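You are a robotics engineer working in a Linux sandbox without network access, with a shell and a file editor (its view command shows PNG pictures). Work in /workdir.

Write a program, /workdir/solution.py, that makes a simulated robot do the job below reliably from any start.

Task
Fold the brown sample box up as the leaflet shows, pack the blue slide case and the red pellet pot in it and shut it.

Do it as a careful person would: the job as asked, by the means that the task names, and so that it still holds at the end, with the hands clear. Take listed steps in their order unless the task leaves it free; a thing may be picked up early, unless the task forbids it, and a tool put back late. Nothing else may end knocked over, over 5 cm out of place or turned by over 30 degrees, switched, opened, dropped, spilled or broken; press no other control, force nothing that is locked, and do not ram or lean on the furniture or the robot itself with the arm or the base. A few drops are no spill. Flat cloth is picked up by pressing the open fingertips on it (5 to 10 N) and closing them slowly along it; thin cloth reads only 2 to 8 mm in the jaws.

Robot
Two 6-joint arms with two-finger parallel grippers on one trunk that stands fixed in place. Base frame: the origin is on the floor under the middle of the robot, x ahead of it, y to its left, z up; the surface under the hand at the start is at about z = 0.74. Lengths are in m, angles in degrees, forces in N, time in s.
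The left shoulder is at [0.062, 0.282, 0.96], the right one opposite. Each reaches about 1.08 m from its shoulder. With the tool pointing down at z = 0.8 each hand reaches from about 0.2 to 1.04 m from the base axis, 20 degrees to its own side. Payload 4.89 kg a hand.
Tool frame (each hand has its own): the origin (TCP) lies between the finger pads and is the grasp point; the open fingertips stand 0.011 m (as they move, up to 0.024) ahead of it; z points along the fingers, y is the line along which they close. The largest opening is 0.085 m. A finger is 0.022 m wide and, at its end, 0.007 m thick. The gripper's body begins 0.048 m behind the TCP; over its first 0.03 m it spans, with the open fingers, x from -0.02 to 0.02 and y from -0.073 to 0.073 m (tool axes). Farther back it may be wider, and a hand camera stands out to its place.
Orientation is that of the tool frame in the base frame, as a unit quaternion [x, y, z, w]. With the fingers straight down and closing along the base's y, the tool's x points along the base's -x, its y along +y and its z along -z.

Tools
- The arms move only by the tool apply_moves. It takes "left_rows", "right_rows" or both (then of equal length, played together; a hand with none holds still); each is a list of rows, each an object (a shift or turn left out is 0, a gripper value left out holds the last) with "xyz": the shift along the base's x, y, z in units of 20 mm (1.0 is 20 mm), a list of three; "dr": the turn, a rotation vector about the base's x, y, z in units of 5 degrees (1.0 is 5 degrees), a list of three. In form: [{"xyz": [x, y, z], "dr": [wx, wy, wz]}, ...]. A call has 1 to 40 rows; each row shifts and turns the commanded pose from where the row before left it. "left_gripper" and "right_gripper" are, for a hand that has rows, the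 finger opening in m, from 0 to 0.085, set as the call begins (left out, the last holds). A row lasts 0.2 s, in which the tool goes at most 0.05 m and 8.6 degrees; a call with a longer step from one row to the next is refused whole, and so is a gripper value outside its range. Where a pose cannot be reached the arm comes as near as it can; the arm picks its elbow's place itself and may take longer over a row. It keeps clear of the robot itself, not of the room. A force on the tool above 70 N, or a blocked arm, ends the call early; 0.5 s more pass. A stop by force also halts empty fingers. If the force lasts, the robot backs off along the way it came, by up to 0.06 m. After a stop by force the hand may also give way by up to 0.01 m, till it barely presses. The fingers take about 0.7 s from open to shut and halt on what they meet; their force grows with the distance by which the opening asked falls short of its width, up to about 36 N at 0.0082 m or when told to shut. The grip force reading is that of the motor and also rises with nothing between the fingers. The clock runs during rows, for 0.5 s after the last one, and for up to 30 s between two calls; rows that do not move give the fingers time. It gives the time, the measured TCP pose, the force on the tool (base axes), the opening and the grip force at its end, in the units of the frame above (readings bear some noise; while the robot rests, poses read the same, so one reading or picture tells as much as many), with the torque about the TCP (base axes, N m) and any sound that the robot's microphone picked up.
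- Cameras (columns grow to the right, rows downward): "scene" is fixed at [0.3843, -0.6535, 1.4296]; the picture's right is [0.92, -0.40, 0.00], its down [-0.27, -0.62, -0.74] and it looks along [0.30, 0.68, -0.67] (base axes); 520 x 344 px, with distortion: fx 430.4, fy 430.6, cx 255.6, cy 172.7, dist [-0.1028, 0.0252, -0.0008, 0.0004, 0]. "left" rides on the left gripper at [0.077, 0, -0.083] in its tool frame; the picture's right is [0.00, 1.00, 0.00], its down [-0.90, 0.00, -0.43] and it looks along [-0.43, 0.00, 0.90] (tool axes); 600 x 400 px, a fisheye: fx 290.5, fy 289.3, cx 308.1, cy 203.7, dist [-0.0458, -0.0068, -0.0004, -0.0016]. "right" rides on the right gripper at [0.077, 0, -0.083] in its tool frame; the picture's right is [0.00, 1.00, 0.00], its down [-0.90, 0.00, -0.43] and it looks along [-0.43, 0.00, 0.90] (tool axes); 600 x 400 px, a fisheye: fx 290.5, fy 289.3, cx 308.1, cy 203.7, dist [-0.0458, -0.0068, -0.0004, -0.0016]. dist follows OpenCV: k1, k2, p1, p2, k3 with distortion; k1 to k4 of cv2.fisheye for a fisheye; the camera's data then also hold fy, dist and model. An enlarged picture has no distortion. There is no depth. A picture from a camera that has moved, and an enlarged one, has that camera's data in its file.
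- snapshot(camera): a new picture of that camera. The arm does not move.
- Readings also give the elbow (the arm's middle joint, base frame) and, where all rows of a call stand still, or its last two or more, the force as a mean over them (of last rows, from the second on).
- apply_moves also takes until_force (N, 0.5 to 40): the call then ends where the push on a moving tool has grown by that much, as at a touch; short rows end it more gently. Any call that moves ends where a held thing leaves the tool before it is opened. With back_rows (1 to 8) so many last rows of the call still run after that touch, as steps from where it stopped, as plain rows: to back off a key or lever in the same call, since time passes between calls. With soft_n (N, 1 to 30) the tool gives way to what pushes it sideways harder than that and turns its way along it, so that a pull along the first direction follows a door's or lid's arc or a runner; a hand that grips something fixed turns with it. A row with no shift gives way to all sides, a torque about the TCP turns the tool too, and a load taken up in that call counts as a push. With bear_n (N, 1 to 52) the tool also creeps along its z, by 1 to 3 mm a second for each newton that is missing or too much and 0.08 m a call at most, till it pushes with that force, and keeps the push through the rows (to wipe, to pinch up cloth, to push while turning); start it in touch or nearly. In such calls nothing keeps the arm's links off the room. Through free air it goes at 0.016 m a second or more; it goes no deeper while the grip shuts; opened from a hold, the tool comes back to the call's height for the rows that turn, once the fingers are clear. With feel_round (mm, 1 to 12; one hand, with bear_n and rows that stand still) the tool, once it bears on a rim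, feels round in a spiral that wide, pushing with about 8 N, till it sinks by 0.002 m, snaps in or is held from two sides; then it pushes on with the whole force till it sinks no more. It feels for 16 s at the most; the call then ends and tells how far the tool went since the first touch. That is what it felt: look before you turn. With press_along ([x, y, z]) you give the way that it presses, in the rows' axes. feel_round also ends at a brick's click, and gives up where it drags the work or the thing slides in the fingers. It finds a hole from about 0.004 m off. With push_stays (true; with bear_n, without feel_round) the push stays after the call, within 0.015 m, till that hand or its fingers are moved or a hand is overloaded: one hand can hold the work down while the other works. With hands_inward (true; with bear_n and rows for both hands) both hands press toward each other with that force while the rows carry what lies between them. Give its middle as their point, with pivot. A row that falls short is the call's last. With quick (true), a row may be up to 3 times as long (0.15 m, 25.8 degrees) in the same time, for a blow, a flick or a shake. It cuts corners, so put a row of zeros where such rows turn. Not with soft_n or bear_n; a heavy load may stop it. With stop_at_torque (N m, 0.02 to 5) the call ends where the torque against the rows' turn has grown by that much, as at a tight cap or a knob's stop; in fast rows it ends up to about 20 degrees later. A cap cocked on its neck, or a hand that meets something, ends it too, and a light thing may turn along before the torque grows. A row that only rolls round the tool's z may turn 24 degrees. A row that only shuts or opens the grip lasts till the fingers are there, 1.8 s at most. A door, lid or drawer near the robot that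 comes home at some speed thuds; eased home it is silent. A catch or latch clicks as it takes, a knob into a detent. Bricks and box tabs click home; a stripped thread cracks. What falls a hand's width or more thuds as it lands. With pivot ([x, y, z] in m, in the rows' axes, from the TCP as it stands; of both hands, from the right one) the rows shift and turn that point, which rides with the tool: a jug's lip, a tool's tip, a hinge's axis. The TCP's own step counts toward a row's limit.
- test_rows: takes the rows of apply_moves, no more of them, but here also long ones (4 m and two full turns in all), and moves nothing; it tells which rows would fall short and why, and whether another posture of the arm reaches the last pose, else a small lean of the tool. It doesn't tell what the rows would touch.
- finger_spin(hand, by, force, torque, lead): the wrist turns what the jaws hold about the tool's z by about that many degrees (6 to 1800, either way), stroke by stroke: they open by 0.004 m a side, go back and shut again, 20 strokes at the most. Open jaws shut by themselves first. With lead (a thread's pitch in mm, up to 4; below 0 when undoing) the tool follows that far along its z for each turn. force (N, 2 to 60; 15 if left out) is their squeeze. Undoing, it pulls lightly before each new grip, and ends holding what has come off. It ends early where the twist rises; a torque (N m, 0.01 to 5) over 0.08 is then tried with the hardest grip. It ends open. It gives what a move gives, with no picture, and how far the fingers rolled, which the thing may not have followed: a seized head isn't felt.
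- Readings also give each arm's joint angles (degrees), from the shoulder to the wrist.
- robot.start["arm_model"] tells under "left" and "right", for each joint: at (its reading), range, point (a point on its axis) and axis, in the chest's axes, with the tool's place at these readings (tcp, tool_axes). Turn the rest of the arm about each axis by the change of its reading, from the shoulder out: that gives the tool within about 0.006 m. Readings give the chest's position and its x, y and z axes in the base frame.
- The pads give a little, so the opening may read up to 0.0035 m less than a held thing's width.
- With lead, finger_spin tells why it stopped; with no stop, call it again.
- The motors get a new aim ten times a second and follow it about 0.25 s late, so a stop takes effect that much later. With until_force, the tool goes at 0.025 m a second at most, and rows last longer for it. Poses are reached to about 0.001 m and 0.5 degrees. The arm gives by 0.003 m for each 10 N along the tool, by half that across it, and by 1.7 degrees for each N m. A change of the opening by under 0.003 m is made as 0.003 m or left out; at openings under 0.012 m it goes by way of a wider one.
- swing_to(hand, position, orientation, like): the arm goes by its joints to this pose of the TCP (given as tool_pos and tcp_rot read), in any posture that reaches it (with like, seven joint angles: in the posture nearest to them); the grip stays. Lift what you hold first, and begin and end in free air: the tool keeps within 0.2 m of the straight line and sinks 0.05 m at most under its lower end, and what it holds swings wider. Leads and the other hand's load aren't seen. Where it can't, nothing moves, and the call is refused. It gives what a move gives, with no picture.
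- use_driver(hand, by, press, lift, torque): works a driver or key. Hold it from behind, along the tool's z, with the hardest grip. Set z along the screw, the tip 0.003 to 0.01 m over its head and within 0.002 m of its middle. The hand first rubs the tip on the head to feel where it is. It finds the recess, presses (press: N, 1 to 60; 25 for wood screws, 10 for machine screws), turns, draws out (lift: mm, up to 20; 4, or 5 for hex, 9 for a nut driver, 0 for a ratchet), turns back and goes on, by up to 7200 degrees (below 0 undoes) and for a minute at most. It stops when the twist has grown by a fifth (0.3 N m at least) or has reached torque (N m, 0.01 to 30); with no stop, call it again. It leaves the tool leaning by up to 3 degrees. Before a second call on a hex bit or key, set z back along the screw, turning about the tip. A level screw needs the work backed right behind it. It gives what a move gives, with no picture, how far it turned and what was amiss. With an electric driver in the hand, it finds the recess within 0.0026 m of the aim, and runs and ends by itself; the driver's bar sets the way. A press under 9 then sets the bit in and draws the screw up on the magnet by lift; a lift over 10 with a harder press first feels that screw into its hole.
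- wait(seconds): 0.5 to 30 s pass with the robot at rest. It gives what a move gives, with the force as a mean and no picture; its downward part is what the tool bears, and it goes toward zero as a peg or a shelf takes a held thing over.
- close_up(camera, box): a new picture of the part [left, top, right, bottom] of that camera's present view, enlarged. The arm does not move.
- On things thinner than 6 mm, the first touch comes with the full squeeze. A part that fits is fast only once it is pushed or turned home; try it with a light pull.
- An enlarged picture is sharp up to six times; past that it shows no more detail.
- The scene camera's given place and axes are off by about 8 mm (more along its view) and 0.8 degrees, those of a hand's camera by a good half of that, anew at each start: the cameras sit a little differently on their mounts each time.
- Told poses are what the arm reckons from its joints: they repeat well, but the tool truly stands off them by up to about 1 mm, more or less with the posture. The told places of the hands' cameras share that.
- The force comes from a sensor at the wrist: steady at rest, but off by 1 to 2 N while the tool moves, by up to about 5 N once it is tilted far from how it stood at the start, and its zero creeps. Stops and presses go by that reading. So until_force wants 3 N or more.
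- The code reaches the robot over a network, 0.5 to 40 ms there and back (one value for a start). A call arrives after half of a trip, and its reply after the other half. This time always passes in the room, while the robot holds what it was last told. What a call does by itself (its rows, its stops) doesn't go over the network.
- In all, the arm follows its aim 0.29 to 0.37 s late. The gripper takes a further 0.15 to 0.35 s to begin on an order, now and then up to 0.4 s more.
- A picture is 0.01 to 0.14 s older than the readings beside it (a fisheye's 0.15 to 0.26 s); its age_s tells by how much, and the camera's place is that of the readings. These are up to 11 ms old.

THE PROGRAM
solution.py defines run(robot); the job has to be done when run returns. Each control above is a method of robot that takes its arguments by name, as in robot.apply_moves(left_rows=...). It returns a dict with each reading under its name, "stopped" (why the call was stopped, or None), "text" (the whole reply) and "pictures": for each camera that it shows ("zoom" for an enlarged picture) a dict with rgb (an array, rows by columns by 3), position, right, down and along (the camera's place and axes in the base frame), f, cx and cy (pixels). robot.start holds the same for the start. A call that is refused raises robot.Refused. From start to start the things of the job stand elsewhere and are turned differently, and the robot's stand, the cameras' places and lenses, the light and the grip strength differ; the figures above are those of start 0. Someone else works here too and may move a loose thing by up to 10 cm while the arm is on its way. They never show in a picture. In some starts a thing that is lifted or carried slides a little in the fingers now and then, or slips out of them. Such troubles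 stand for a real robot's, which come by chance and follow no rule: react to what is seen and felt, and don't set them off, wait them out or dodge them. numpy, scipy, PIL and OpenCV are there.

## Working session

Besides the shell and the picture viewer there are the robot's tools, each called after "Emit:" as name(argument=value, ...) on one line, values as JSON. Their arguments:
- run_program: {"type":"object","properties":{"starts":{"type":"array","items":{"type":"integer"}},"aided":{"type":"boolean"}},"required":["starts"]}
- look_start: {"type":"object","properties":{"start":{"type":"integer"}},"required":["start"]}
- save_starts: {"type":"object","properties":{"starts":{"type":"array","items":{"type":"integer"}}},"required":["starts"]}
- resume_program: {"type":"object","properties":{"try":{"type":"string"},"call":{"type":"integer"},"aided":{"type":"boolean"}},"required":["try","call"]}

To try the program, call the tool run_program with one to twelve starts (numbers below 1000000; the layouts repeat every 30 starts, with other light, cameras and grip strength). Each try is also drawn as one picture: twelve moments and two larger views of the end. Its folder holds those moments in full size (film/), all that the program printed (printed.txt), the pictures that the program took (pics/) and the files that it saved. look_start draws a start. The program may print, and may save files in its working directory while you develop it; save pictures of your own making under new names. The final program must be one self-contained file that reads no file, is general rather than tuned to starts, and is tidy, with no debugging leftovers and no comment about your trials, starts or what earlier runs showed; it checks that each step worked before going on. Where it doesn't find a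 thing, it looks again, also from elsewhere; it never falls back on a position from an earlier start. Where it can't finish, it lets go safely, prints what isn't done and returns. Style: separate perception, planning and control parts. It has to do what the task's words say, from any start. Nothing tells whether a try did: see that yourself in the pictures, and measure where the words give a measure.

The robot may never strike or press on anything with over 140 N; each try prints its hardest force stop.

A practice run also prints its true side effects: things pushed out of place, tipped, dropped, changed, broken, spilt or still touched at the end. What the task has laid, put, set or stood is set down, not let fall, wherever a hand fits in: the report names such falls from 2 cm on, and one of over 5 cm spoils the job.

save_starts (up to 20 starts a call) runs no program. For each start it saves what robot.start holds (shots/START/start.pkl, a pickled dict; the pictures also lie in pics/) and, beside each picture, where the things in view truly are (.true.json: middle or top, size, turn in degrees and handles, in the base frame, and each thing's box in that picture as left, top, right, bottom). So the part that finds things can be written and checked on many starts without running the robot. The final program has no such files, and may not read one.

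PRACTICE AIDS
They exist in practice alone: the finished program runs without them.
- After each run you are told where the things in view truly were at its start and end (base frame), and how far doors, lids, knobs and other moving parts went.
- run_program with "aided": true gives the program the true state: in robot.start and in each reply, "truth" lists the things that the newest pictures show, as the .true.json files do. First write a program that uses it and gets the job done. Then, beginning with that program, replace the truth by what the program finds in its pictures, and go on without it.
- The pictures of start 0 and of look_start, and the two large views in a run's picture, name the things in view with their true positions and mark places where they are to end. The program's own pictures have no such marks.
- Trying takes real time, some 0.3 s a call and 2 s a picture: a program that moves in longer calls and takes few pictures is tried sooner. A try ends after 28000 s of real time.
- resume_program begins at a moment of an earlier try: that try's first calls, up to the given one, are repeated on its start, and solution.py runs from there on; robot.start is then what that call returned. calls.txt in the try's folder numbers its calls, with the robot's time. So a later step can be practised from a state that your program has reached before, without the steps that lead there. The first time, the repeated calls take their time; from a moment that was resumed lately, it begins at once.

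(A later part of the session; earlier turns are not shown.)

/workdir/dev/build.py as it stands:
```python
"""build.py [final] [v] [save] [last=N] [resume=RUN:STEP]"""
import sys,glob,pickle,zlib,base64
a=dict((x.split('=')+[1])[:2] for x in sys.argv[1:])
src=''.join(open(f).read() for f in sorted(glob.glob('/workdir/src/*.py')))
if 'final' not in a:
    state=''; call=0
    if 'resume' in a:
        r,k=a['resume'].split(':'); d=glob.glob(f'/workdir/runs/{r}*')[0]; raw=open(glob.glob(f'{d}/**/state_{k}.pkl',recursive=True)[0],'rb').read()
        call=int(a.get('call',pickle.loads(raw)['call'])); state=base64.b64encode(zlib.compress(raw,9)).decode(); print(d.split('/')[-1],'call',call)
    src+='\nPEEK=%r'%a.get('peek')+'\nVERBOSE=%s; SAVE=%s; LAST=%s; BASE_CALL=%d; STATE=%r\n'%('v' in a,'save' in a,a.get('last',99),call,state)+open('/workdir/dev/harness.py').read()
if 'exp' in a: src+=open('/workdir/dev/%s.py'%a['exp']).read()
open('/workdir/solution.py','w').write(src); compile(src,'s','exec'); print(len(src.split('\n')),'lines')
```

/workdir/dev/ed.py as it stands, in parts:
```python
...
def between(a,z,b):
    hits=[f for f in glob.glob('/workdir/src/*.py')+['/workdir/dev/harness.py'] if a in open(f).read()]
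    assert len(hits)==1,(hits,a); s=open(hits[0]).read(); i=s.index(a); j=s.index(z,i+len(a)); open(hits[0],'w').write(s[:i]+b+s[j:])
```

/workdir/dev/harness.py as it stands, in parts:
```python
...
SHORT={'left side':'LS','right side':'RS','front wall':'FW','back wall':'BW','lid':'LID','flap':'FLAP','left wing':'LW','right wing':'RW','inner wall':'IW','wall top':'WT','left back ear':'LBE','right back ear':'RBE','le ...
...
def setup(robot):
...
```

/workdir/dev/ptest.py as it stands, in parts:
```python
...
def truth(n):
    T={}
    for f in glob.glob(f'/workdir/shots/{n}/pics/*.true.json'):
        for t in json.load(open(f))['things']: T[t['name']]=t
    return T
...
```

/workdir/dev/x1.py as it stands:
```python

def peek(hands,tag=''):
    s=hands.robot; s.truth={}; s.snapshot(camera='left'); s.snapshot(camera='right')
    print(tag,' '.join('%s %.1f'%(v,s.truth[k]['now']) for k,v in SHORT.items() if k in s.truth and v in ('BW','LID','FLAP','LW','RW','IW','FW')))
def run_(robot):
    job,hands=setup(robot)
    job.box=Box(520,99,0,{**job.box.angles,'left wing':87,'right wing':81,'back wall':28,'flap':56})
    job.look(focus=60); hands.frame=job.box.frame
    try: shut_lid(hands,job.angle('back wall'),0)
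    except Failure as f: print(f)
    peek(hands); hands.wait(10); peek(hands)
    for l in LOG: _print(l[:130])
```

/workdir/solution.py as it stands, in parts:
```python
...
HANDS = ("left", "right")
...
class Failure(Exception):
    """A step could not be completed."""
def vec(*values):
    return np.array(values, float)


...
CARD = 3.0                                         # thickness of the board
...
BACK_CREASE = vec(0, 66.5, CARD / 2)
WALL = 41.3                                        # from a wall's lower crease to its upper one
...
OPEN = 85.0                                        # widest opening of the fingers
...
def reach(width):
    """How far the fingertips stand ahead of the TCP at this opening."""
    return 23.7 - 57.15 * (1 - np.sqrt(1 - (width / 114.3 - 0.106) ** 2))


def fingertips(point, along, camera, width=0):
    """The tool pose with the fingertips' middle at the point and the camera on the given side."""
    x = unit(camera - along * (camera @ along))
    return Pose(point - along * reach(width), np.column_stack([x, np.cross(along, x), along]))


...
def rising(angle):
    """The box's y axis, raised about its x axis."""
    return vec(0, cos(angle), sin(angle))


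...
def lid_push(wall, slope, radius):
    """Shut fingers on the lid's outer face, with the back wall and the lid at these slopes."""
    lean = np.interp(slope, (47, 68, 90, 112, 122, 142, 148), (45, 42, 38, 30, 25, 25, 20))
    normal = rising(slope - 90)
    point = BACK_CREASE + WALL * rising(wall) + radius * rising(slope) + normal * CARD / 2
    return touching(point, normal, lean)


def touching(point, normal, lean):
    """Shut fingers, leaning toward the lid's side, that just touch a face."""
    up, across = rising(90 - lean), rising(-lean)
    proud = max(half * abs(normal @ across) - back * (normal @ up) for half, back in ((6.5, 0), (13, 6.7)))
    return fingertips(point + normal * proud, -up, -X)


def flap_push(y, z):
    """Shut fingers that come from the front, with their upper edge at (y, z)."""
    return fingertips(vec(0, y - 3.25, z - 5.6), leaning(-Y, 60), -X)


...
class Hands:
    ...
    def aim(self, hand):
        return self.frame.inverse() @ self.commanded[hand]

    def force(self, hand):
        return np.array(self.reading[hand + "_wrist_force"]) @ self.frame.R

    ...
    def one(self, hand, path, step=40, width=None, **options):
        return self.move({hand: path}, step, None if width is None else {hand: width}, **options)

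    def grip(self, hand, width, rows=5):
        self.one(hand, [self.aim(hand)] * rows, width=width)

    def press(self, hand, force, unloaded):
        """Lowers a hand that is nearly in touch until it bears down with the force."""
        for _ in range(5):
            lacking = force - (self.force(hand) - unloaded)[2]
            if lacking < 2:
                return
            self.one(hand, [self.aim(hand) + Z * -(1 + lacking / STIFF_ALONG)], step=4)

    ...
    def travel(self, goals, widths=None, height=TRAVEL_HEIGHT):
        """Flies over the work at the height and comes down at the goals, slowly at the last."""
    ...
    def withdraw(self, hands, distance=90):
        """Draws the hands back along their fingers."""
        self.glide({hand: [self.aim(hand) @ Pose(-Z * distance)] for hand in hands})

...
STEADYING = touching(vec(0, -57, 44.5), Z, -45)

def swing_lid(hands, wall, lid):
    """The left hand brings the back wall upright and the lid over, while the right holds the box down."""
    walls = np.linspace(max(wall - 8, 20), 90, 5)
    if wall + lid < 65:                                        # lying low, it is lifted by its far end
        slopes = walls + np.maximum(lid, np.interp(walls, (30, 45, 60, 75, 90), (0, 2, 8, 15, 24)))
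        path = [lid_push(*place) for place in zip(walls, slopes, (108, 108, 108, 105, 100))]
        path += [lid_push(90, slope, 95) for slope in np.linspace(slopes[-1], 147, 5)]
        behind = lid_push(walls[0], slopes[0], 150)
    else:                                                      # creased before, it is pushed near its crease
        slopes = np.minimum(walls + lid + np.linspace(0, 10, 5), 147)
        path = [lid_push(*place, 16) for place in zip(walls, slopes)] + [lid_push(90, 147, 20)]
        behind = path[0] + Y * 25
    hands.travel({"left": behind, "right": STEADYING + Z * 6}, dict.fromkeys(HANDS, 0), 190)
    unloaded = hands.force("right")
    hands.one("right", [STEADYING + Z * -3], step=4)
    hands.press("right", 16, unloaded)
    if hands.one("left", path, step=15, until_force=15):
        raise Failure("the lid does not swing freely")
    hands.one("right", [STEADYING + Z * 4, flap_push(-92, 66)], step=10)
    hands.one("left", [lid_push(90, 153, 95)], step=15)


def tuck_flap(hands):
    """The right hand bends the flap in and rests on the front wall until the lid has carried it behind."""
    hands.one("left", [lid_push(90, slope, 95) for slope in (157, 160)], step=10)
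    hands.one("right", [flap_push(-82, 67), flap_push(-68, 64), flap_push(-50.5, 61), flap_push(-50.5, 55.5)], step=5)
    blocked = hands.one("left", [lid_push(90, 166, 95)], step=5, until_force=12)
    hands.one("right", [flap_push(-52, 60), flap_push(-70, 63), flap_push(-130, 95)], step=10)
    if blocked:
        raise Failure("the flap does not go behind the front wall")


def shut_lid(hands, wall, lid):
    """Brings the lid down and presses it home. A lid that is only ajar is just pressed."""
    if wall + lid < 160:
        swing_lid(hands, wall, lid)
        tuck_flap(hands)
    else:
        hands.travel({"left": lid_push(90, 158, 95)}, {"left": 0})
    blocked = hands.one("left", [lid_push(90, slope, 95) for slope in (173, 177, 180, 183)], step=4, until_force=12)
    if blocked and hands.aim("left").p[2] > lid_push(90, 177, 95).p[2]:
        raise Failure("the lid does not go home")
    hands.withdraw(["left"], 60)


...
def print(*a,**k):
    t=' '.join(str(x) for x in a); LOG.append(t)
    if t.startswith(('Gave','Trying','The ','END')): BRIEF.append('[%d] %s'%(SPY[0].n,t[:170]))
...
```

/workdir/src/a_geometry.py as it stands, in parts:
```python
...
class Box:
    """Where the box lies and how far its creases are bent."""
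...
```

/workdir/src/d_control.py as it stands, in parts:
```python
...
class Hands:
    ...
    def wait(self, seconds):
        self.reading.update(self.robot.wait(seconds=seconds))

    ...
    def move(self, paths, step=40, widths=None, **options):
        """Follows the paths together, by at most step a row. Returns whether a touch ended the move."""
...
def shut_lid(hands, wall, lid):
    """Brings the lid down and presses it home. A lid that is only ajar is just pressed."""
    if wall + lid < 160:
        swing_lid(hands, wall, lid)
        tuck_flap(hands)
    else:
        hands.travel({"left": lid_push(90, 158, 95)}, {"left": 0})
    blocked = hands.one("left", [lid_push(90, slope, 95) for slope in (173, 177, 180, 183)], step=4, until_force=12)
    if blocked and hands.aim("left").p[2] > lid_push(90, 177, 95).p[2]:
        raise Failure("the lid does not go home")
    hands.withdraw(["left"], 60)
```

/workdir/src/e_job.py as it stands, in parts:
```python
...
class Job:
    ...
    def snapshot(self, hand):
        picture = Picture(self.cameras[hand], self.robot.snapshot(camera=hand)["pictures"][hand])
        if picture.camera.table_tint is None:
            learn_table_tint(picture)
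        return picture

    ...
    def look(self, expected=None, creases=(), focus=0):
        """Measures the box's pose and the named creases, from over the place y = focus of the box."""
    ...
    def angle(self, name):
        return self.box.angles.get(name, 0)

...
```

```bash
cd /workdir && cut -c1-230 runs/054_start16/log.txt; ls runs/054_start16/pics
```

```text
[244] look [519.8  98.7  -0.2] err [-1.  -1.7 -0. ] tilt 0 | BW 27 | true LS 89.2 RS 88.9 FW 89.3 BW 27.6 FLAP 64.6 LW 87.0 RW 81.0 IW 89.3 WT 89.7 LBE 82.1 RBE 81.6
    [246] l [  0.8 251.4  69.3] e[ 0.7 -0.3  0.3] F[ 1.5  2.2 -1.5] w0.0 r [  0.5 -56.8  68.3] e[ 0.3  0.2 -0.5] F[-0.9 -0.  -0.6] w0.0 
           LS 89.2 RS 88.9 FW 89.3 BW 27.6 FLAP 64.6 LW 87.0 RW 81.0 IW 89.3 WT 89.7 LBE 82.1 RBE 81.6 [1.2 1.3 1. ] 0.0 t0
    [248] l [ -0.2 252.   52.3] e[-0.1  0.2  0.5] F[ 1.5  2.3 -0.7] w0.0 r [  0.  -56.9  54.8] e[ 0.   0.  -0.3] F[-1.  -0.2 -0.3] w0.0 
           LS 89.2 RS 88.9 FW 89.3 BW 27.6 FLAP 64.6 LW 87.0 RW 81.0 IW 89.3 WT 89.7 LBE 82.1 RBE 81.6 [1.2 1.3 1. ] 0.0 t0
    [250] l [ -0.1 252.   52.3] e[0.1 0.  0.1] F[ 2.1  1.9 -0.4] w0.0 r [  0.2 -56.8  46.9] e[0.2 0.2 0.9] F[-0.6  0.2  2.8] w0.0 
           LS 89.2 RS 89.0 FW 89.3 BW 27.6 FLAP 64.6 LW 87.0 RW 81.0 IW 89.3 WT 89.7 LBE 82.1 RBE 81.6 [1.2 1.3 1. ] 0.0 t0
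    [252] l [ -0.3 251.9  52.4] e[-0.1 -0.1  0.2] F[ 1.8  2.1 -0.6] w0.0 r [  0.2 -56.8  45.8] e[0.2 0.1 4.9] F[-3.  -0.4 12.8] w0.0 
           LS 89.2 RS 89.0 FW 89.3 BW 27.6 FLAP 64.6 LW 87.0 RW 81.0 IW 89.3 WT 89.7 LBE 82.1 RBE 81.6 [1.2 1.3 1. ] 0.0 t0
    [254] l [ -0.4 251.9  52.4] e[-0.2 -0.1  0.2] F[ 1.7  2.  -0.5] w0.0 r [  0.2 -56.8  45.4] e[0.2 0.  6.4] F[-3.5 -0.4 16.2] w0.0 
           LS 89.2 RS 89.0 FW 89.3 BW 27.6 FLAP 64.6 LW 87.0 RW 81.0 IW 89.3 WT 89.7 LBE 82.1 RBE 81.6 [1.2 1.3 1. ] 0.0 t0
    [256] l [  0.4 -12.3  97.4] e[ 0.4 -0.8  0.5] F[1.  1.9 0. ] w0.0 r [  0.7 -56.9  45.4] e[ 0.6 -0.1  6.4] F[-1.9  0.1 15.8] w0.0 
           LS 89.0 RS 89.0 FW 89.3 BW 90.6 LID 56.4 FLAP 64.5 LW 87.0 RW 86.3 IW 89.3 WT 89.7 LBE 90.1 RBE 90.1 [1.2 1.3 2. ] 0.0 t0
    [258] l [  0.9 -12.3  97.5] e[ 0.9 -0.7  0.6] F[2.  1.6 0.3] w0.0 r [  0.1 -94.9  60.5] e[0.1 0.4 0.2] F[-1.4  0.3 -0.8] w0.0 
           LS 89.0 RS 89.0 FW 89.3 BW 90.6 LID 56.2 FLAP 64.5 LW 87.0 RW 86.3 IW 89.3 WT 89.7 LBE 90.0 RBE 90.0 [2.2 1.3 1. ] 0.0 t0
    [260] l [  0.2 -17.5  88.3] e[ 0.2 -0.4  0.4] F[1.1 1.4 0.8] w0.0 r [  0.1 -95.   60.2] e[ 0.1  0.3 -0.1] F[-1.   0.3 -0.8] w0.0 
           LS 89.0 RS 89.0 FW 89.3 BW 90.6 LID 62.1 FLAP 64.5 LW 87.0 RW 86.4 IW 89.3 WT 89.7 LBE 90.0 RBE 90.0 [1.2 0.3 1. ] 0.0 t0
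    [262] l [  0.2 -22.3  76.7] e[ 0.2 -0.   0. ] F[1.  1.4 0.1] w0.0 r [  0.1 -94.9  60.3] e[0.1 0.4 0. ] F[-1.2  0.3 -0.6] w0.0 
           LS 89.0 RS 89.0 FW 89.3 BW 90.6 LID 69.4 FLAP 64.5 LW 87.0 RW 86.6 IW 89.3 WT 89.7 LBE 90.0 RBE 90.0 [1.2 0.3 1. ] 0.0 t0
    [264] l [  0.1 -22.5  76.5] e[ 0.1 -0.2 -0.2] F[ 0.9  1.4 -0.8] w0.0 r [  0.2 -54.   49.6] e[ 0.2 -0.2 -0.2] F[-0.9 -0.5  0.5] w0.0 
           LS 89.0 RS 89.0 FW 89.3 BW 90.4 LID 72.0 FLAP 85.2 LW 87.0 RW 86.7 IW 89.3 WT 89.7 LBE 89.8 RBE 89.8 [ 1.2 12.3  1. ] 0.0 t0
  [265] stopped: stopped in row 2 (left hand): the force on the tool changed by as much as was asked; the commanded pose now lies on the row's line, as far along as th
    [266] l [  0.8 -24.2  72.1] e[0. 0. 0.] F[1.6 1.5 0.8] w0.0 r [  0.1 -54.1  49.5] e[0. 0. 0.] F[-1.5 -0.8  0.5] w0.0 
           LS 89.0 RS 89.0 FW 89.2 BW 90.6 LID 74.3 FLAP 80.9 LW 87.0 RW 86.7 IW 89.3 WT 89.7 LBE 90.0 RBE 90.0 [ 2.2 12.3  1. ] 0.0 t0
    [268] l [  0.7 -24.3  72. ] e[-0.1 -0.1 -0.1] F[ 1.2  1.3 -0.3] w0.0 r [   0.6 -133.7   89.2] e[ 0.6 -0.4 -0.1] F[-1.   0.4 -0.4] w0.0 
           LS 89.0 RS 89.0 FW 89.2 BW 90.6 LID 74.4 FLAP 64.9 LW 87.0 RW 86.8 IW 89.3 WT 89.7 LBE 90.0 RBE 90.0 [ 2.2 12.3  1. ] 0.0 t0
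the flap does not go behind the front wall
 FW 89.2 BW 90.6 LID 74.4 FLAP 64.9 LW 87.0
 FW 89.3 BW 90.6 LID 74.4 FLAP 64.9 LW 87.0
285_right.json
285_right.png
287_left.json
287_left.png
288_right.json
288_right.png
290_right.json
290_right.png
292_right.json
292_right.png
294_right.json
294_right.png
296_right.json
296_right.png
298_right.json
298_right.png
301_right.json
301_right.png
303_right.json
303_right.png
305_right.json
305_right.png
307_right.json
307_right.png
309_right.json
309_right.png
311_right.json
311_right.png
313_right.json
313_right.png
314_left.json
314_left.png
315_right.json
315_right.png
317_left.json
317_left.png
318_right.json
318_right.png
```

```bash
cd /workdir && python3 - <<'E'
import sys; sys.path.insert(0,'dev'); from ed import *
sub('''def touching(point, normal, lean):''','''def lid_span(slope):
    """Wide open fingers: one on the lid, the other behind the back wall so that the box cannot slide."""
    behind = vec(0, 68.5, 34)
    toward_crease = BACK_CREASE + Z * WALL + rising(slope - 90) * CARD / 2 - behind
    ahead = toward_crease @ rising(slope)
    across = toward_crease + rising(slope) * (np.sqrt(OPEN ** 2 + ahead ** 2 - toward_crease @ toward_crease) - ahead)
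    return fingertips(behind + across / 2, np.cross(X, across / OPEN), -X, OPEN)


def touching(point, normal, lean):''')
between('def swing_lid(hands, wall, lid):','    hands.withdraw(["left"], 60)','''def swing_lid(hands, wall, lid):
    """The left hand brings the back wall upright and the lid over, while the right holds the box down."""
    walls = np.linspace(max(wall - 8, 20), 90, 5)
    if wall + lid < 65:                                        # lying low, it is lifted by its far end
        slopes = walls + np.maximum(lid, np.interp(walls, (30, 45, 60, 75, 90), (0, 2, 8, 15, 24)))
        path = [lid_push(*place) for place in zip(walls, slopes, (108, 108, 108, 105, 100))]
        path += [lid_push(90, 124, 70), lid_push(90, 134, 45)]
        behind = lid_push(walls[0], slopes[0], 150)
    else:                                                      # creased before, it is pushed near its crease
        slopes = np.minimum(walls + lid + np.linspace(0, 10, 5), 147)
        path = [lid_push(*place, 16) for place in zip(walls, slopes)] + [lid_push(90, 147, 20)]
        behind = path[0] + Y * 25
    hands.travel({"left": behind, "right": STEADYING + Z * 6}, dict.fromkeys(HANDS, 0), 190)
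    unloaded = hands.force("right")
    hands.one("right", [STEADYING + Z * -3], step=4)
    hands.press("right", 16, unloaded)
    if hands.one("left", path, step=15, until_force=15):
        raise Failure("the lid does not swing freely")
    hands.grip("left", OPEN)
    if hands.one("left", [lid_span(145) + Y * 8, lid_span(147)], step=5, until_force=15):
        raise Failure("the back wall does not come upright")
    hands.one("right", [STEADYING + Z * 4, flap_push(-92, 66)], step=10)


def tuck_flap(hands):
    """The right hand bends the flap in until the lid has carried it behind the front wall."""
    hands.one("left", [lid_span(slope) for slope in (153, 157, 160)], step=10)
    hands.one("right", [flap_push(-82, 67), flap_push(-68, 64), flap_push(-51, 60)], step=5)
    blocked = hands.one("left", [lid_span(166.5)], step=5, until_force=12)
    hands.one("right", [flap_push(-70, 63), flap_push(-130, 95)], step=10)
    if blocked:
        raise Failure("the flap does not go behind the front wall")


def shut_lid(hands, wall, lid):
    """Brings the lid down and presses it home. A lid that is only ajar is just pressed."""
    if wall + lid < 160:
        swing_lid(hands, wall, lid)
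        tuck_flap(hands)
    else:
        hands.travel({"left": lid_span(158) + Y * 12}, {"left": OPEN})
    blocked = hands.one("left", [lid_span(slope) for slope in (169, 173, 177, 180, 183)], step=4, until_force=12)
    if blocked and hands.aim("left").p[2] > lid_span(177).p[2]:
        raise Failure("the lid does not go home")
    hands.one("left", [hands.aim("left") + vec(0, 3, 8)], step=3)
''')
E
python3 dev/build.py final && python3 -c "
from solution import *
np.set_printoptions(precision=1,suppress=True)
for s in (145,147,160,166,180,183):
    P=lid_span(s); tip=P.p+P.R[:,2]*reach(85); print(s,P.p,P.R[:,2],tip+P.R[:,1]*42.5,tip-P.R[:,1]*42.5,P.R[:,0])
P=lid_push(90,134,45); tip=P.p+P.R[:,2]*reach(85); print(P.p,P.R[:,2],tip+P.R[:,1]*42.5,tip-P.R[:,1]*42.5)
f=tip+P.R[:,1]*49.5*np.sign(-P.R[1,1])-vec(0,66.5,42.8); print(np.hypot(*f[1:]),np.degrees(np.arctan2(f[2],f[1])))
"; python3 dev/build.py v peek=right resume=048_start16:6 call=241 exp=x1
```

```text
1489 lines
145 [ 0.  42.8 69.5] [ 0.  -0.6 -0.8] [ 0.  68.5 34. ] [ 0.   3.5 88.8] [-1.  0.  0.]
147 [ 0.  41.7 68.6] [ 0.  -0.6 -0.8] [ 0.  68.5 34. ] [ 0.   1.8 86.6] [-1.  0.  0.]
160 [ 0.  35.  62.2] [ 0.  -0.4 -0.9] [ 0.  68.5 34. ] [ 0.  -7.8 71.4] [-1.  0.  0.]
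166 [ 0.  32.4 58.8] [ 0.  -0.3 -0.9] [ 0.  68.5 34. ] [  0.  -11.1  63.7] [-1.  0.  0.]
180 [ 0.  27.6 49.6] [ 0.  -0.1 -1. ] [ 0.  68.5 34. ] [  0.  -15.9  44.3] [-1.  0.  0.]
183 [ 0.  26.8 47.5] [ 0.  -0.1 -1. ] [ 0.  68.5 34. ] [  0.  -16.3  40. ] [-1.  0.  0.]
[ 0.  47.9 99. ] [-0.  -0.4 -0.9] [ 0.  81.9 71.5] [  0.    4.9 107.4]
95.82081841483202 135.16970042333307
048_start16 call 241
1612 lines
```

Emit:
resume_program(try="052_start16", call=241, aided=true)

```text
start 16: the program ran to its end; ended at 518 s after 34 calls; force stops 0; side effects: sample box lid is still touched; picture: runs/055_start16/film.png
truly, at the start (base frame, m): brown sample box middle [0.541, 0.204, 0.742], turned -152.0 degrees; blue slide case middle [0.638, -0.095, 0.753], turned 30.0 degrees; brown sample box inside top [0.542, 0.203, 0.743], turned -152.0 degrees; red pellet pot middle [0.671, -0.162, 0.753], turned 16.0 degrees; brown sample box left front ear middle [0.598, 0.336, 0.742], turned to -0.0 degrees (shut 90.0, open 0.0); grey sample tray middle [0.655, -0.131, 0.744], turned 26.0 degrees; brown sample box right lid wing middle [0.532, 0.005, 0.742], turned to 0.0 degrees (shut 90.0, open 0.0); brown sample box lid flap middle [0.658, -0.013, 0.741], turned to 0.0 degrees (shut 90.0, open 0.0); brown sample box inner wall middle [0.477, 0.323, 0.742], turned to 0.0 degrees (shut 90.0, open 0.0); brown sample box left side middle [0.64, 0.257, 0.742], turned to -0.0 degrees (shut 90.0, open 0.0); brown sample box wall top middle [0.488, 0.302, 0.742], turned to 0.0 degrees (shut 90.0, open 0.0); brown sample box front wall middle [0.5, 0.281, 0.742], turned to -0.0 degrees (shut 90.0, open 0.0); brown sample box lid middle [0.621, 0.055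, 0.742], turned to -0.0 degrees (shut 90.0, open 0.0); brown sample box right back ear middle [0.483, 0.075, 0.742], turned to 0.0 degrees (shut 90.0, open 0.0); brown sample box left back ear middle [0.681, 0.181, 0.742], turned to 0.0 degrees (shut 90.0, open 0.0); brown sample box back wall middle [0.582, 0.127, 0.742], turned to 0.0 degrees (shut 90.0, open 0.0)
truly, at the end (base frame, m): brown sample box middle [0.521, 0.093, 0.741], turned 0.0 degrees; blue slide case middle [0.638, -0.095, 0.753], turned 30.0 degrees; red pellet pot middle [0.671, -0.162, 0.753], turned 16.0 degrees; brown sample box lid middle [0.521, 0.102, 0.805], turned to 67.6 degrees (shut 90.0, open 0.0); brown sample box back wall middle [0.521, 0.159, 0.762], turned to 90.6 degrees (shut 90.0, open 0.0); brown sample box left back ear middle [0.453, 0.156, 0.762], turned to 90.0 degrees (shut 90.0, open 0.0); brown sample box lid flap middle [0.52, 0.031, 0.819], turned to 57.6 degrees (shut 90.0, open 0.0); brown sample box left lid wing middle [0.433, 0.094, 0.792], turned to 87.0 degrees (shut 90.0, open 0.0); brown sample box wall top middle [0.52, 0.029, 0.783], turned to 89.8 degrees (shut 90.0, open 0.0); brown sample box right side middle [0.613, 0.092, 0.762], turned to 89.0 degrees (shut 90.0, open 0.0); brown sample box left side middle [0.429, 0.093, 0.762], turned to 89.0 degrees (shut 90.0, open 0.0); brown sample box front wall middle [0.52, 0.026, 0.762], turned to 89.3 degrees (shut 90.0, open 0.0); grey sample tray middle [0.656, -0.131, 0.744], turned 26.0 degrees; yellow lens cloth middle [0.73, -0.382, 0.762], its own corners [[0.696, -0.302, 0.741], [0.686, -0.374, 0.758], [0.746, -0.515, 0.741], [0.699, -0.399, 0.768]], 18% lying open
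truly, parts that move: brown sample box left front ear turns from 90 (shut) to 0 (open) degrees: -0 at the start, -0 to -0 on the way, -0 at the end; brown sample box right lid wing turns from 90 (shut) to 0 (open) degrees: 0 at the start, 0 to 86.6 on the way, 86.6 at the end; brown sample box lid flap turns from 90 (shut) to 0 (open) degrees: 0 at the start, 0 to 100.1 on the way, 57.6 at the end; brown sample box inner wall turns from 90 (shut) to 0 (open) degrees: 0 at the start, 0 to 89.3 on the way, 89.2 at the end; brown sample box left side turns from 90 (shut) to 0 (open) degrees: -0 at the start, -0 to 89.2 on the way, 89 at the end; brown sample box wall top turns from 90 (shut) to 0 (open) degrees: 0 at the start, 0 to 89.8 on the way, 89.8 at the end; brown sample box front wall turns from 90 (shut) to 0 (open) degrees: -0 at the start, -0 to 89.6 on the way, 89.3 at the end; brown sample box lid turns from 90 (shut) to 0 (open) degrees: -0 at the start, -0 to 69.3 on the way, 67.6 at the end
[244] look [519.8  98.7  -0.2] err [-1.  -1.7 -0. ] tilt 0 | BW 27 | true LS 89.2 RS 88.9 FW 89.3 BW 27.6 FLAP 64.6 LW 87.0 RW 81.
    [246] l [  0.8 251.4  69.9] e[ 0.8 -0.3  0.9] F[ 1.5  2.1 -1.4] w0.0 r [  0.1 -57.   68.2] e[ 0.   0.  -0.7] F[-1.  -0.2 -0.3]
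    [248] l [ -0.2 251.6  51.3] e[-0.2 -0.1 -0.5] F[ 1.7  2.2 -0.8] w0.0 r [  0.5 -56.7  54.6] e[ 0.5  0.2 -0.5] F[-0.7 -0.2 -0.1]
    [250] l [ -0.2 251.6  51.4] e[0.  0.  0.1] F[ 1.8  2.2 -0.5] w0.0 r [  0.4 -57.2  47.3] e[ 0.2 -0.2  1.2] F[-1.   0.5  2.2] w0
    [252] l [ -0.4 251.6  51.5] e[-0.2 -0.   0.2] F[ 2.1  2.  -0.4] w0.0 r [  0.4 -56.9  46. ] e[ 0.2 -0.1  5.3] F[-3.4 -0.3 13. ]
    [254] l [ -0.5 251.5  51.6] e[-0.3 -0.1  0.3] F[ 1.8  2.  -0.6] w0.0 r [  0.4 -57.   45.8] e[ 0.2 -0.2  7. ] F[-3.9 -0.2 16.6]
    [256] l [-0.3 37.9 78.7] e[-0.2 -0.2  0.9] F[1.7 2.  2.3] w0.0 r [  0.8 -57.   45.8] e[ 0.6 -0.2  7. ] F[-2.3 -0.3 16.3] w0.0 
    [258] l [-0.3 43.3 89.9] e[-0.2 -0.2  0.5] F[ 1.6  2.7 -0.7] w85.1 r [  0.9 -57.3  45.8] e[ 0.7 -0.5  7. ] F[-2.4 -0.7 16.2] w
    [260] l [ 0.3 35.6 61.7] e[0.3 0.2 1.1] F[ 1.1  4.  -0.5] w85.8 r [  0.9 -57.1  45.8] e[ 0.7 -0.3  7. ] F[-1.8 -0.3 16.1] w0.0
    [262] l [ 0.6 35.1 61.3] e[ 0.6 -0.1  1. ] F[ 1.5  2.9 -0.2] w85.1 r [  0.1 -95.2  61.1] e[-0.1  0.1  0.8] F[-1.   0.3 -0.8] w
    [264] l [ 0.6 30.8 53.6] e[0.6 0.5 0.8] F[1.1 1.3 0.5] w85.1 r [  0.1 -95.2  61.1] e[-0.1  0.1  0.8] F[-1.2  0.4 -0.5] w0.0 
 
    [266] l [ 0.7 30.7 56.1] e[0.6 0.2 3. ] F[1.2 3.2 4.8] w86.1 r [ -0.2 -55.5  53.4] e[-0.3 -1.1 -0.8] F[-0.5 -2.7 -3.2] w0.0 
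 
  [267] stopped: stopped in row 1 (left hand): the force on the tool changed by as much as was asked; the commanded pose now lies 
    [268] l [ 0.8 29.  58. ] e[0. 0. 0.] F[1.6 2.8 1.3] w86.4 r [  0.  -56.8  50.7] e[0. 0. 0.] F[-1.6 -2.2 -1.1] w0.0 
          
    [270] l [ 0.3 28.9 56.8] e[-0.5  0.1 -0.7] F[1.2 1.8 0.3] w85.1 r [   0.4 -133.    89.5] e[0.4 0.2 0.1] F[-1.   0.3 -0.6] w0.0
the flap does not go behind the front wall
 FW 89.3 BW 90.6 LID 67.6 FLAP 57.6 LW 87.0
 FW 89.3 BW 90.6 LID 67.6 FLAP 57.6 LW 87.0
```

```bash
cd /workdir && cat > dev/sl.sh <<'E'
#!/bin/bash
# short view of a peek log
sed -e 's/LS [0-9.]* //; s/RS [0-9.]* //; s/WT [0-9.]* //; s/ w0.0//g; s/  */ /g' "$1" | cut -c1-${2:-170}
E
chmod +x dev/sl.sh; dev/sl.sh $(ls -d runs/* | tail -1)/log.txt
```

```text
[244] look [519.8 98.7 -0.2] err [-1. -1.7 -0. ] tilt 0 | BW 27 | true FW 89.3 BW 27.6 FLAP 64.6 LW 87.0 RW 81.0 IW 89.3 LBE 82.1 RBE 81.6
 [246] l [ 0.8 251.4 69.9] e[ 0.8 -0.3 0.9] F[ 1.5 2.1 -1.4] r [ 0.1 -57. 68.2] e[ 0. 0. -0.7] F[-1. -0.2 -0.3] 
 FW 89.3 BW 27.6 FLAP 64.6 LW 87.0 RW 81.0 IW 89.3 LBE 82.1 RBE 81.6 [1.2 1.3 1. ] 0.0 t0
 [248] l [ -0.2 251.6 51.3] e[-0.2 -0.1 -0.5] F[ 1.7 2.2 -0.8] r [ 0.5 -56.7 54.6] e[ 0.5 0.2 -0.5] F[-0.7 -0.2 -0.1] 
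 FW 89.3 BW 27.6 FLAP 64.6 LW 87.0 RW 81.0 IW 89.3 LBE 82.1 RBE 81.6 [1.2 1.3 1. ] 0.0 t0
 [250] l [ -0.2 251.6 51.4] e[0. 0. 0.1] F[ 1.8 2.2 -0.5] r [ 0.4 -57.2 47.3] e[ 0.2 -0.2 1.2] F[-1. 0.5 2.2] 
 FW 89.3 BW 27.6 FLAP 64.6 LW 87.0 RW 81.0 IW 89.3 LBE 82.1 RBE 81.6 [1.2 1.3 1. ] 0.0 t0
 [252] l [ -0.4 251.6 51.5] e[-0.2 -0. 0.2] F[ 2.1 2. -0.4] r [ 0.4 -56.9 46. ] e[ 0.2 -0.1 5.3] F[-3.4 -0.3 13. ] 
 FW 89.3 BW 27.6 FLAP 64.6 LW 87.0 RW 81.0 IW 89.3 LBE 82.1 RBE 81.6 [1.2 1.3 1. ] 0.0 t0
 [254] l [ -0.5 251.5 51.6] e[-0.3 -0.1 0.3] F[ 1.8 2. -0.6] r [ 0.4 -57. 45.8] e[ 0.2 -0.2 7. ] F[-3.9 -0.2 16.6] 
 FW 89.3 BW 27.6 FLAP 64.6 LW 87.0 RW 81.0 IW 89.3 LBE 82.1 RBE 81.6 [1.2 1.3 1. ] 0.0 t0
 [256] l [-0.3 37.9 78.7] e[-0.2 -0.2 0.9] F[1.7 2. 2.3] r [ 0.8 -57. 45.8] e[ 0.6 -0.2 7. ] F[-2.3 -0.3 16.3] 
 FW 89.3 BW 90.6 LID 42.7 FLAP 64.5 LW 87.0 RW 81.0 IW 89.3 LBE 90.1 RBE 90.1 [1.2 1.3 1. ] 0.0 t0
 [258] l [-0.3 43.3 89.9] e[-0.2 -0.2 0.5] F[ 1.6 2.7 -0.7] w85.1 r [ 0.9 -57.3 45.8] e[ 0.7 -0.5 7. ] F[-2.4 -0.7 16.2] 
 FW 89.6 BW 90.6 LID 45.2 FLAP 64.5 LW 87.0 RW 81.5 IW 89.2 LBE 90.1 RBE 90.1 [1.2 1.3 2. ] 0.0 t1
 [260] l [ 0.3 35.6 61.7] e[0.3 0.2 1.1] F[ 1.1 4. -0.5] w85.8 r [ 0.9 -57.1 45.8] e[ 0.7 -0.3 7. ] F[-1.8 -0.3 16.1] 
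 FW 89.3 BW 90.6 LID 55.5 FLAP 64.5 LW 87.0 RW 86.2 IW 89.2 LBE 90.1 RBE 90.1 [1.2 1.3 2. ] 0.0 t0
 [262] l [ 0.6 35.1 61.3] e[ 0.6 -0.1 1. ] F[ 1.5 2.9 -0.2] w85.1 r [ 0.1 -95.2 61.1] e[-0.1 0.1 0.8] F[-1. 0.3 -0.8] 
 FW 89.3 BW 90.6 LID 55.5 FLAP 64.5 LW 87.0 RW 86.2 IW 89.2 LBE 90.0 RBE 90.0 [1.2 0.3 1. ] 0.0 t0
 [264] l [ 0.6 30.8 53.6] e[0.6 0.5 0.8] F[1.1 1.3 0.5] w85.1 r [ 0.1 -95.2 61.1] e[-0.1 0.1 0.8] F[-1.2 0.4 -0.5] 
 FW 89.3 BW 90.6 LID 67.4 FLAP 64.5 LW 87.0 RW 86.6 IW 89.2 LBE 90.0 RBE 90.0 [ 1.3 -2.7 1. ] 0.0 t0
 [266] l [ 0.7 30.7 56.1] e[0.6 0.2 3. ] F[1.2 3.2 4.8] w86.1 r [ -0.2 -55.5 53.4] e[-0.3 -1.1 -0.8] F[-0.5 -2.7 -3.2] 
 FW 89.3 BW 88.8 LID 67.4 FLAP 100.1 LW 87.0 RW 86.5 IW 89.2 LBE 89.4 RBE 89.4 [ 1.3 -1.7 1. ] 0.0 t0
 [267] stopped: stopped in row 1 (left hand): the force on the tool changed by as much as was asked; the commanded pose now lies on the row's line, as far along as th
 [268] l [ 0.8 29. 58. ] e[0. 0. 0.] F[1.6 2.8 1.3] w86.4 r [ 0. -56.8 50.7] e[0. 0. 0.] F[-1.6 -2.2 -1.1] 
 FW 89.3 BW 88.3 LID 69.3 FLAP 97.1 LW 87.0 RW 86.6 IW 89.2 LBE 89.4 RBE 89.4 [ 1.3 -1.7 1. ] -1.0 t0
 [270] l [ 0.3 28.9 56.8] e[-0.5 0.1 -0.7] F[1.2 1.8 0.3] w85.1 r [ 0.4 -133. 89.5] e[0.4 0.2 0.1] F[-1. 0.3 -0.6] 
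 FW 89.3 BW 90.6 LID 67.6 FLAP 57.6 LW 87.0 RW 86.6 IW 89.2 LBE 90.0 RBE 90.0 [ 1.3 -5.7 1. ] 0.0 t0
the flap does not go behind the front wall
 FW 89.3 BW 90.6 LID 67.6 FLAP 57.6 LW 87.0
 FW 89.3 BW 90.6 LID 67.6 FLAP 57.6 LW 87.0
```

```bash
cd /workdir && python3 - <<'E'
import sys; sys.path.insert(0,'dev'); from ed import *
sub('''for slope in (153, 157, 160)], step=10)
    hands.one("right", [flap_push(-82, 67), flap_push(-68, 64), flap_push(-51, 60)], step=5)
    blocked = hands.one("left", [lid_span(166.5)], step=5, until_force=12)''','''for slope in (153, 158, 162)], step=10)
    hands.one("right", [flap_push(*place) for place in ((-82, 73), (-67, 70), (-59, 65), (-51, 60))], step=5)
    blocked = hands.one("left", [lid_span(167.5)], step=5, until_force=12)''')
sub('flap_push(-92, 66)','flap_push(-95, 70)')
E
python3 dev/build.py v peek=right resume=048_start16:6 call=241 exp=x1; sed -i 's/    for l in LOG: _print(l\[:130\])/    BRIEF.extend(LOG[-2:])/' dev/x1.py;  python3 dev/build.py v peek=right resume=048_start16:6 call=241 exp=x1
```

```text
048_start16 call 241
1612 lines
048_start16 call 241
1612 lines
```

Emit:
resume_program(try="052_start16", call=241, aided=true)

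```text
start 16: the program ran to its end; ended at 522 s after 40 calls; force stops 0; side effects: none; picture: runs/056_start16/film.png
truly, at the start (base frame, m): brown sample box middle [0.541, 0.204, 0.742], turned -152.0 degrees; blue slide case middle [0.638, -0.095, 0.753], turned 30.0 degrees; brown sample box inside top [0.542, 0.203, 0.743], turned -152.0 degrees; red pellet pot middle [0.671, -0.162, 0.753], turned 16.0 degrees; brown sample box left front ear middle [0.598, 0.336, 0.742], turned to -0.0 degrees (shut 90.0, open 0.0); grey sample tray middle [0.655, -0.131, 0.744], turned 26.0 degrees; brown sample box right lid wing middle [0.532, 0.005, 0.742], turned to 0.0 degrees (shut 90.0, open 0.0); brown sample box lid flap middle [0.658, -0.013, 0.741], turned to 0.0 degrees (shut 90.0, open 0.0); brown sample box inner wall middle [0.477, 0.323, 0.742], turned to 0.0 degrees (shut 90.0, open 0.0); brown sample box left side middle [0.64, 0.257, 0.742], turned to -0.0 degrees (shut 90.0, open 0.0); brown sample box wall top middle [0.488, 0.302, 0.742], turned to 0.0 degrees (shut 90.0, open 0.0); brown sample box front wall middle [0.5, 0.281, 0.742], turned to -0.0 degrees (shut 90.0, open 0.0); brown sample box lid middle [0.621, 0.055, 0.742], turned to -0.0 degrees (shut 90.0, open 0.0); brown sample box right back ear middle [0.483, 0.075, 0.742], turned to 0.0 degrees (shut 90.0, open 0.0); brown sample box left back ear middle [0.681, 0.181, 0.742], turned to 0.0 degrees (shut 90.0, open 0.0); brown sample box back wall middle [0.582, 0.127, 0.742], turned to 0.0 degrees (shut 90.0, open 0.0)
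truly, at the end (base frame, m): blue slide case middle [0.638, -0.095, 0.753], turned 30.0 degrees; brown sample box inside top [0.521, 0.098, 0.743], turned 0.0 degrees; red pellet pot middle [0.671, -0.162, 0.753], turned 16.0 degrees; brown sample box lid middle [0.521, 0.102, 0.781], turned to 92.7 degrees (shut 90.0, open 0.0); brown sample box back wall middle [0.521, 0.163, 0.762], turned to 88.9 degrees (shut 90.0, open 0.0); brown sample box wall top middle [0.521, 0.033, 0.783], turned to 89.9 degrees (shut 90.0, open 0.0); brown sample box front wall middle [0.521, 0.029, 0.762], turned to 89.3 degrees (shut 90.0, open 0.0); brown sample box left back ear middle [0.452, 0.16, 0.762], turned to 89.6 degrees (shut 90.0, open 0.0); brown sample box inner wall middle [0.521, 0.037, 0.762], turned to 89.1 degrees (shut 90.0, open 0.0); brown sample box lid flap middle [0.521, 0.04, 0.763], turned to 87.2 degrees (shut 90.0, open 0.0); brown sample box left lid wing middle [0.433, 0.1, 0.766], turned to 87.2 degrees (shut 90.0, open 0.0); brown sample box left front ear middle [0.455, 0.033, 0.762], turned to 89.5 degrees (shut 90.0, open 0.0); brown sample box left side middle [0.429, 0.096, 0.762], turned to 89.2 degrees (shut 90.0, open 0.0); brown sample box right side middle [0.613, 0.096, 0.762], turned to 89.2 degrees (shut 90.0, open 0.0); grey sample tray middle [0.656, -0.131, 0.744], turned 26.0 degrees; yellow lens cloth middle [0.73, -0.382, 0.762], its own corners [[0.696, -0.302, 0.741], [0.686, -0.374, 0.758], [0.746, -0.515, 0.741], [0.699, -0.399, 0.768]], 18% lying open
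truly, parts that move: brown sample box left front ear turns from 90 (shut) to 0 (open) degrees: -0 at the start, -0 to 89.5 on the way, 89.5 at the end; brown sample box right lid wing turns from 90 (shut) to 0 (open) degrees: 0 at the start, 0 to 87.2 on the way, 87.2 at the end; brown sample box lid flap turns from 90 (shut) to 0 (open) degrees: 0 at the start, 0 to 102.3 on the way, 87.2 at the end; brown sample box inner wall turns from 90 (shut) to 0 (open) degrees: 0 at the start, 0 to 89.3 on the way, 89.1 at the end; brown sample box left side turns from 90 (shut) to 0 (open) degrees: -0 at the start, -0 to 89.2 on the way, 89.2 at the end; brown sample box wall top turns from 90 (shut) to 0 (open) degrees: 0 at the start, 0 to 89.9 on the way, 89.9 at the end; brown sample box front wall turns from 90 (shut) to 0 (open) degrees: -0 at the start, -0 to 89.7 on the way, 89.3 at the end; brown sample box lid turns from 90 (shut) to 0 (open) degrees: -0 at the start, -0 to 92.7 on the way, 92.7 at the end
 FW 89.3 BW 88.9 LID 92.7 FLAP 87.2 LW 87.2 IW 89.1
 FW 89.3 BW 88.9 LID 92.7 FLAP 87.2 LW 87.2 IW 89.1
```

```bash
cd /workdir && dev/sl.sh $(ls -d runs/* | tail -1)/log.txt | tail -22
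```

```text
 [258] l [ 0.2 42.7 89.9] e[ 0.2 -0.7 0.4] F[ 1.3 2.3 -0.6] w85.1 r [ 1.2 -56.7 45.6] e[1.2 0.1 7. ] F[-2.4 -0.4 17.1] 
 FW 89.7 BW 90.6 LID 45.4 FLAP 64.5 LW 87.0 RW 81.7 IW 89.1 LBE 90.0 RBE 90.0 [1.2 1.3 2. ] 0.0 t0
 [260] l [ 0.1 35.1 61.2] e[ 0.1 -0.2 0.6] F[ 1.4 4.3 -0.7] w85.8 r [ 1.3 -56.8 45.5] e[1.3 0. 6.9] F[-2.2 -0.7 17.3] 
 FW 89.6 BW 90.6 LID 55.9 FLAP 64.5 LW 87.0 RW 86.3 IW 89.1 LBE 90.1 RBE 90.1 [1.2 1.3 2. ] 0.0 t0
 [262] l [ 0.4 34.5 61. ] e[ 0.4 -0.6 0.6] F[1.1 2.6 0.1] w85.1 r [ 0.7 -99.1 65. ] e[ 0.8 -0.8 0.6] F[-1. 0.2 -0.6] 
 FW 89.3 BW 90.6 LID 55.6 FLAP 64.5 LW 87.0 RW 86.3 IW 89.1 LBE 90.0 RBE 90.0 [2.2 0.3 1. ] 0.0 t0
 [264] l [ 0.6 29.7 52.2] e[0.6 0. 0.7] F[1.3 1.7 0.5] w85.1 r [ 0.6 -98.9 64.8] e[ 0.7 -0.6 0.4] F[-1.1 0.4 -0.4] 
 FW 89.3 BW 90.6 LID 69.7 FLAP 64.5 LW 87.0 RW 86.7 IW 89.1 LBE 90.0 RBE 90.0 [ 1.3 -2.7 1. ] 0.0 t0
 [266] l [ 0.7 30.2 52. ] e[0.7 0.4 0.5] F[ 1.3 4. -0.4] w85.1 r [ 0.2 -55.9 54.1] e[ 0.4 -1.6 -0.3] F[-1.7 -3. 0.8] 
 FW 89.3 BW 90.4 LID 72.2 FLAP 99.2 LW 87.0 RW 86.7 IW 89.1 LBE 89.7 RBE 89.7 [1.2 2.3 1. ] 0.0 t0
 [268] l [ 0.6 28.2 50.7] e[ 0.6 -0.2 2.4] F[0.1 3.8 4. ] w85.8 r [ 0.3 -56.1 53. ] e[ 0.5 -1.8 -1.3] F[-1.2 -3.1 -1.8] 
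 FW 89.3 BW 90.5 LID 74.5 FLAP 102.3 LW 87.0 RW 86.8 IW 89.1 LBE 89.8 RBE 89.8 [1.2 1.3 1. ] 0.0 t0
 [270] l [ 0.3 27.4 50.3] e[ 0.3 -1. 2. ] F[2. 2.8 2.5] w85.8 r [ 0.6 -133.8 89.3] e[ 0.8 -0.5 -0.1] F[-1. 0.6 -0.9] 
 FW 89.2 BW 90.3 LID 75.0 FLAP 96.1 LW 87.0 RW 86.8 IW 89.1 LBE 89.7 RBE 89.7 [1.2 0.3 1. ] 0.0 t0
 [272] l [ 0.9 25.8 38.4] e[ 0.8 -0.2 1.4] F[1.2 1.4 2. ] w85.1 r [ 0.6 -133.6 89.2] e[ 0.8 -0.3 -0.2] F[-1.1 0.6 -0.6] 
 FW 89.3 BW 88.9 LID 92.6 FLAP 87.3 LW 87.2 RW 87.2 IW 89.1 LBE 89.6 RBE 89.6 [ 1.3 -2.7 1. ] 0.0 t0
 [274] l [ 0.3 28.6 45.2] e[ 0.2 -0.4 0.2] F[ 0.8 0.7 -0.7] w85.1 r [ 0.6 -133.6 89.2] e[ 0.8 -0.3 -0.2] F[-0.7 0.5 -0.6] 
 FW 89.3 BW 88.9 LID 92.7 FLAP 87.2 LW 87.2 RW 87.2 IW 89.1 LBE 89.6 RBE 89.6 [ 1.3 -2.7 1. ] 0.0 t0
 [276] l [ 0. 32.5 105.1] e[ 0. -0.7 0.2] F[ 1.4 0.6 -0.3] w85.1 r [ 0.6 -133.5 89.2] e[ 0.8 -0.2 -0.2] F[-1.1 -0. -0.7] 
 FW 89.3 BW 88.9 LID 92.7 FLAP 87.2 LW 87.2 RW 87.2 IW 89.1 LBE 89.6 RBE 89.6 [ 1.3 -2.7 1. ] 0.0 t0
 FW 89.3 BW 88.9 LID 92.7 FLAP 87.2 LW 87.2 IW 89.1
 FW 89.3 BW 88.9 LID 92.7 FLAP 87.2 LW 87.2 IW 89.1
```

```bash
cd /workdir && python3 - <<'E'
import sys; sys.path.insert(0,'dev'); from ed import *
sub('''(-59, 65), (-51, 60))], step=5)
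    blocked = hands.one("left", [lid_span(167.5)], step=5, until_force=12)''','''(-59, 65), (-49.5, 60))], step=5)
    blocked = hands.move({"left": [lid_span(166.5), lid_span(171)], "right": [flap_push(-49.5, 60), flap_push(-55, 60)]},
                         step=4, until_force=15)''')
sub('for slope in (169, 173, 177, 180, 183)','for slope in (173, 177, 180, 183)')
E
cat > dev/x1.py <<'E'

def peek(hands,tag=''):
    s=hands.robot; s.truth={}; s.snapshot(camera='right')
    print(tag,' '.join('%s %.1f'%(v,s.truth[k]['now']) for k,v in SHORT.items() if k in s.truth and v in ('BW','LID','FLAP','LW','RW')))
    BRIEF.append(LOG[-1])
def run_(robot):
    job,hands=setup(robot)
    job.box=Box(520,99,0,{**job.box.angles,'left wing':87,'right wing':81,'back wall':28,'flap':56})
    job.look(focus=60); hands.frame=job.box.frame
    try:
        swing_lid(hands,job.angle('back wall'),0); tuck_flap(hands); peek(hands,'tucked')
        for s in (172,175,178,180,183):
            hands.one('left',[lid_span(s)]*3,step=4); hands.wait(1); f=hands.force('left'); peek(hands,'%d %s'%(s,f))
            hands.one('left',[lid_span(s)+vec(0,6,8)],step=2); hands.wait(5); f=hands.force('left'); peek(hands,'   free %s'%f)
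    except Failure as f: print(f)
E
python3 dev/build.py v resume=048_start16:6 call=241 exp=x1
```

```text
048_start16 call 241
1616 lines
```

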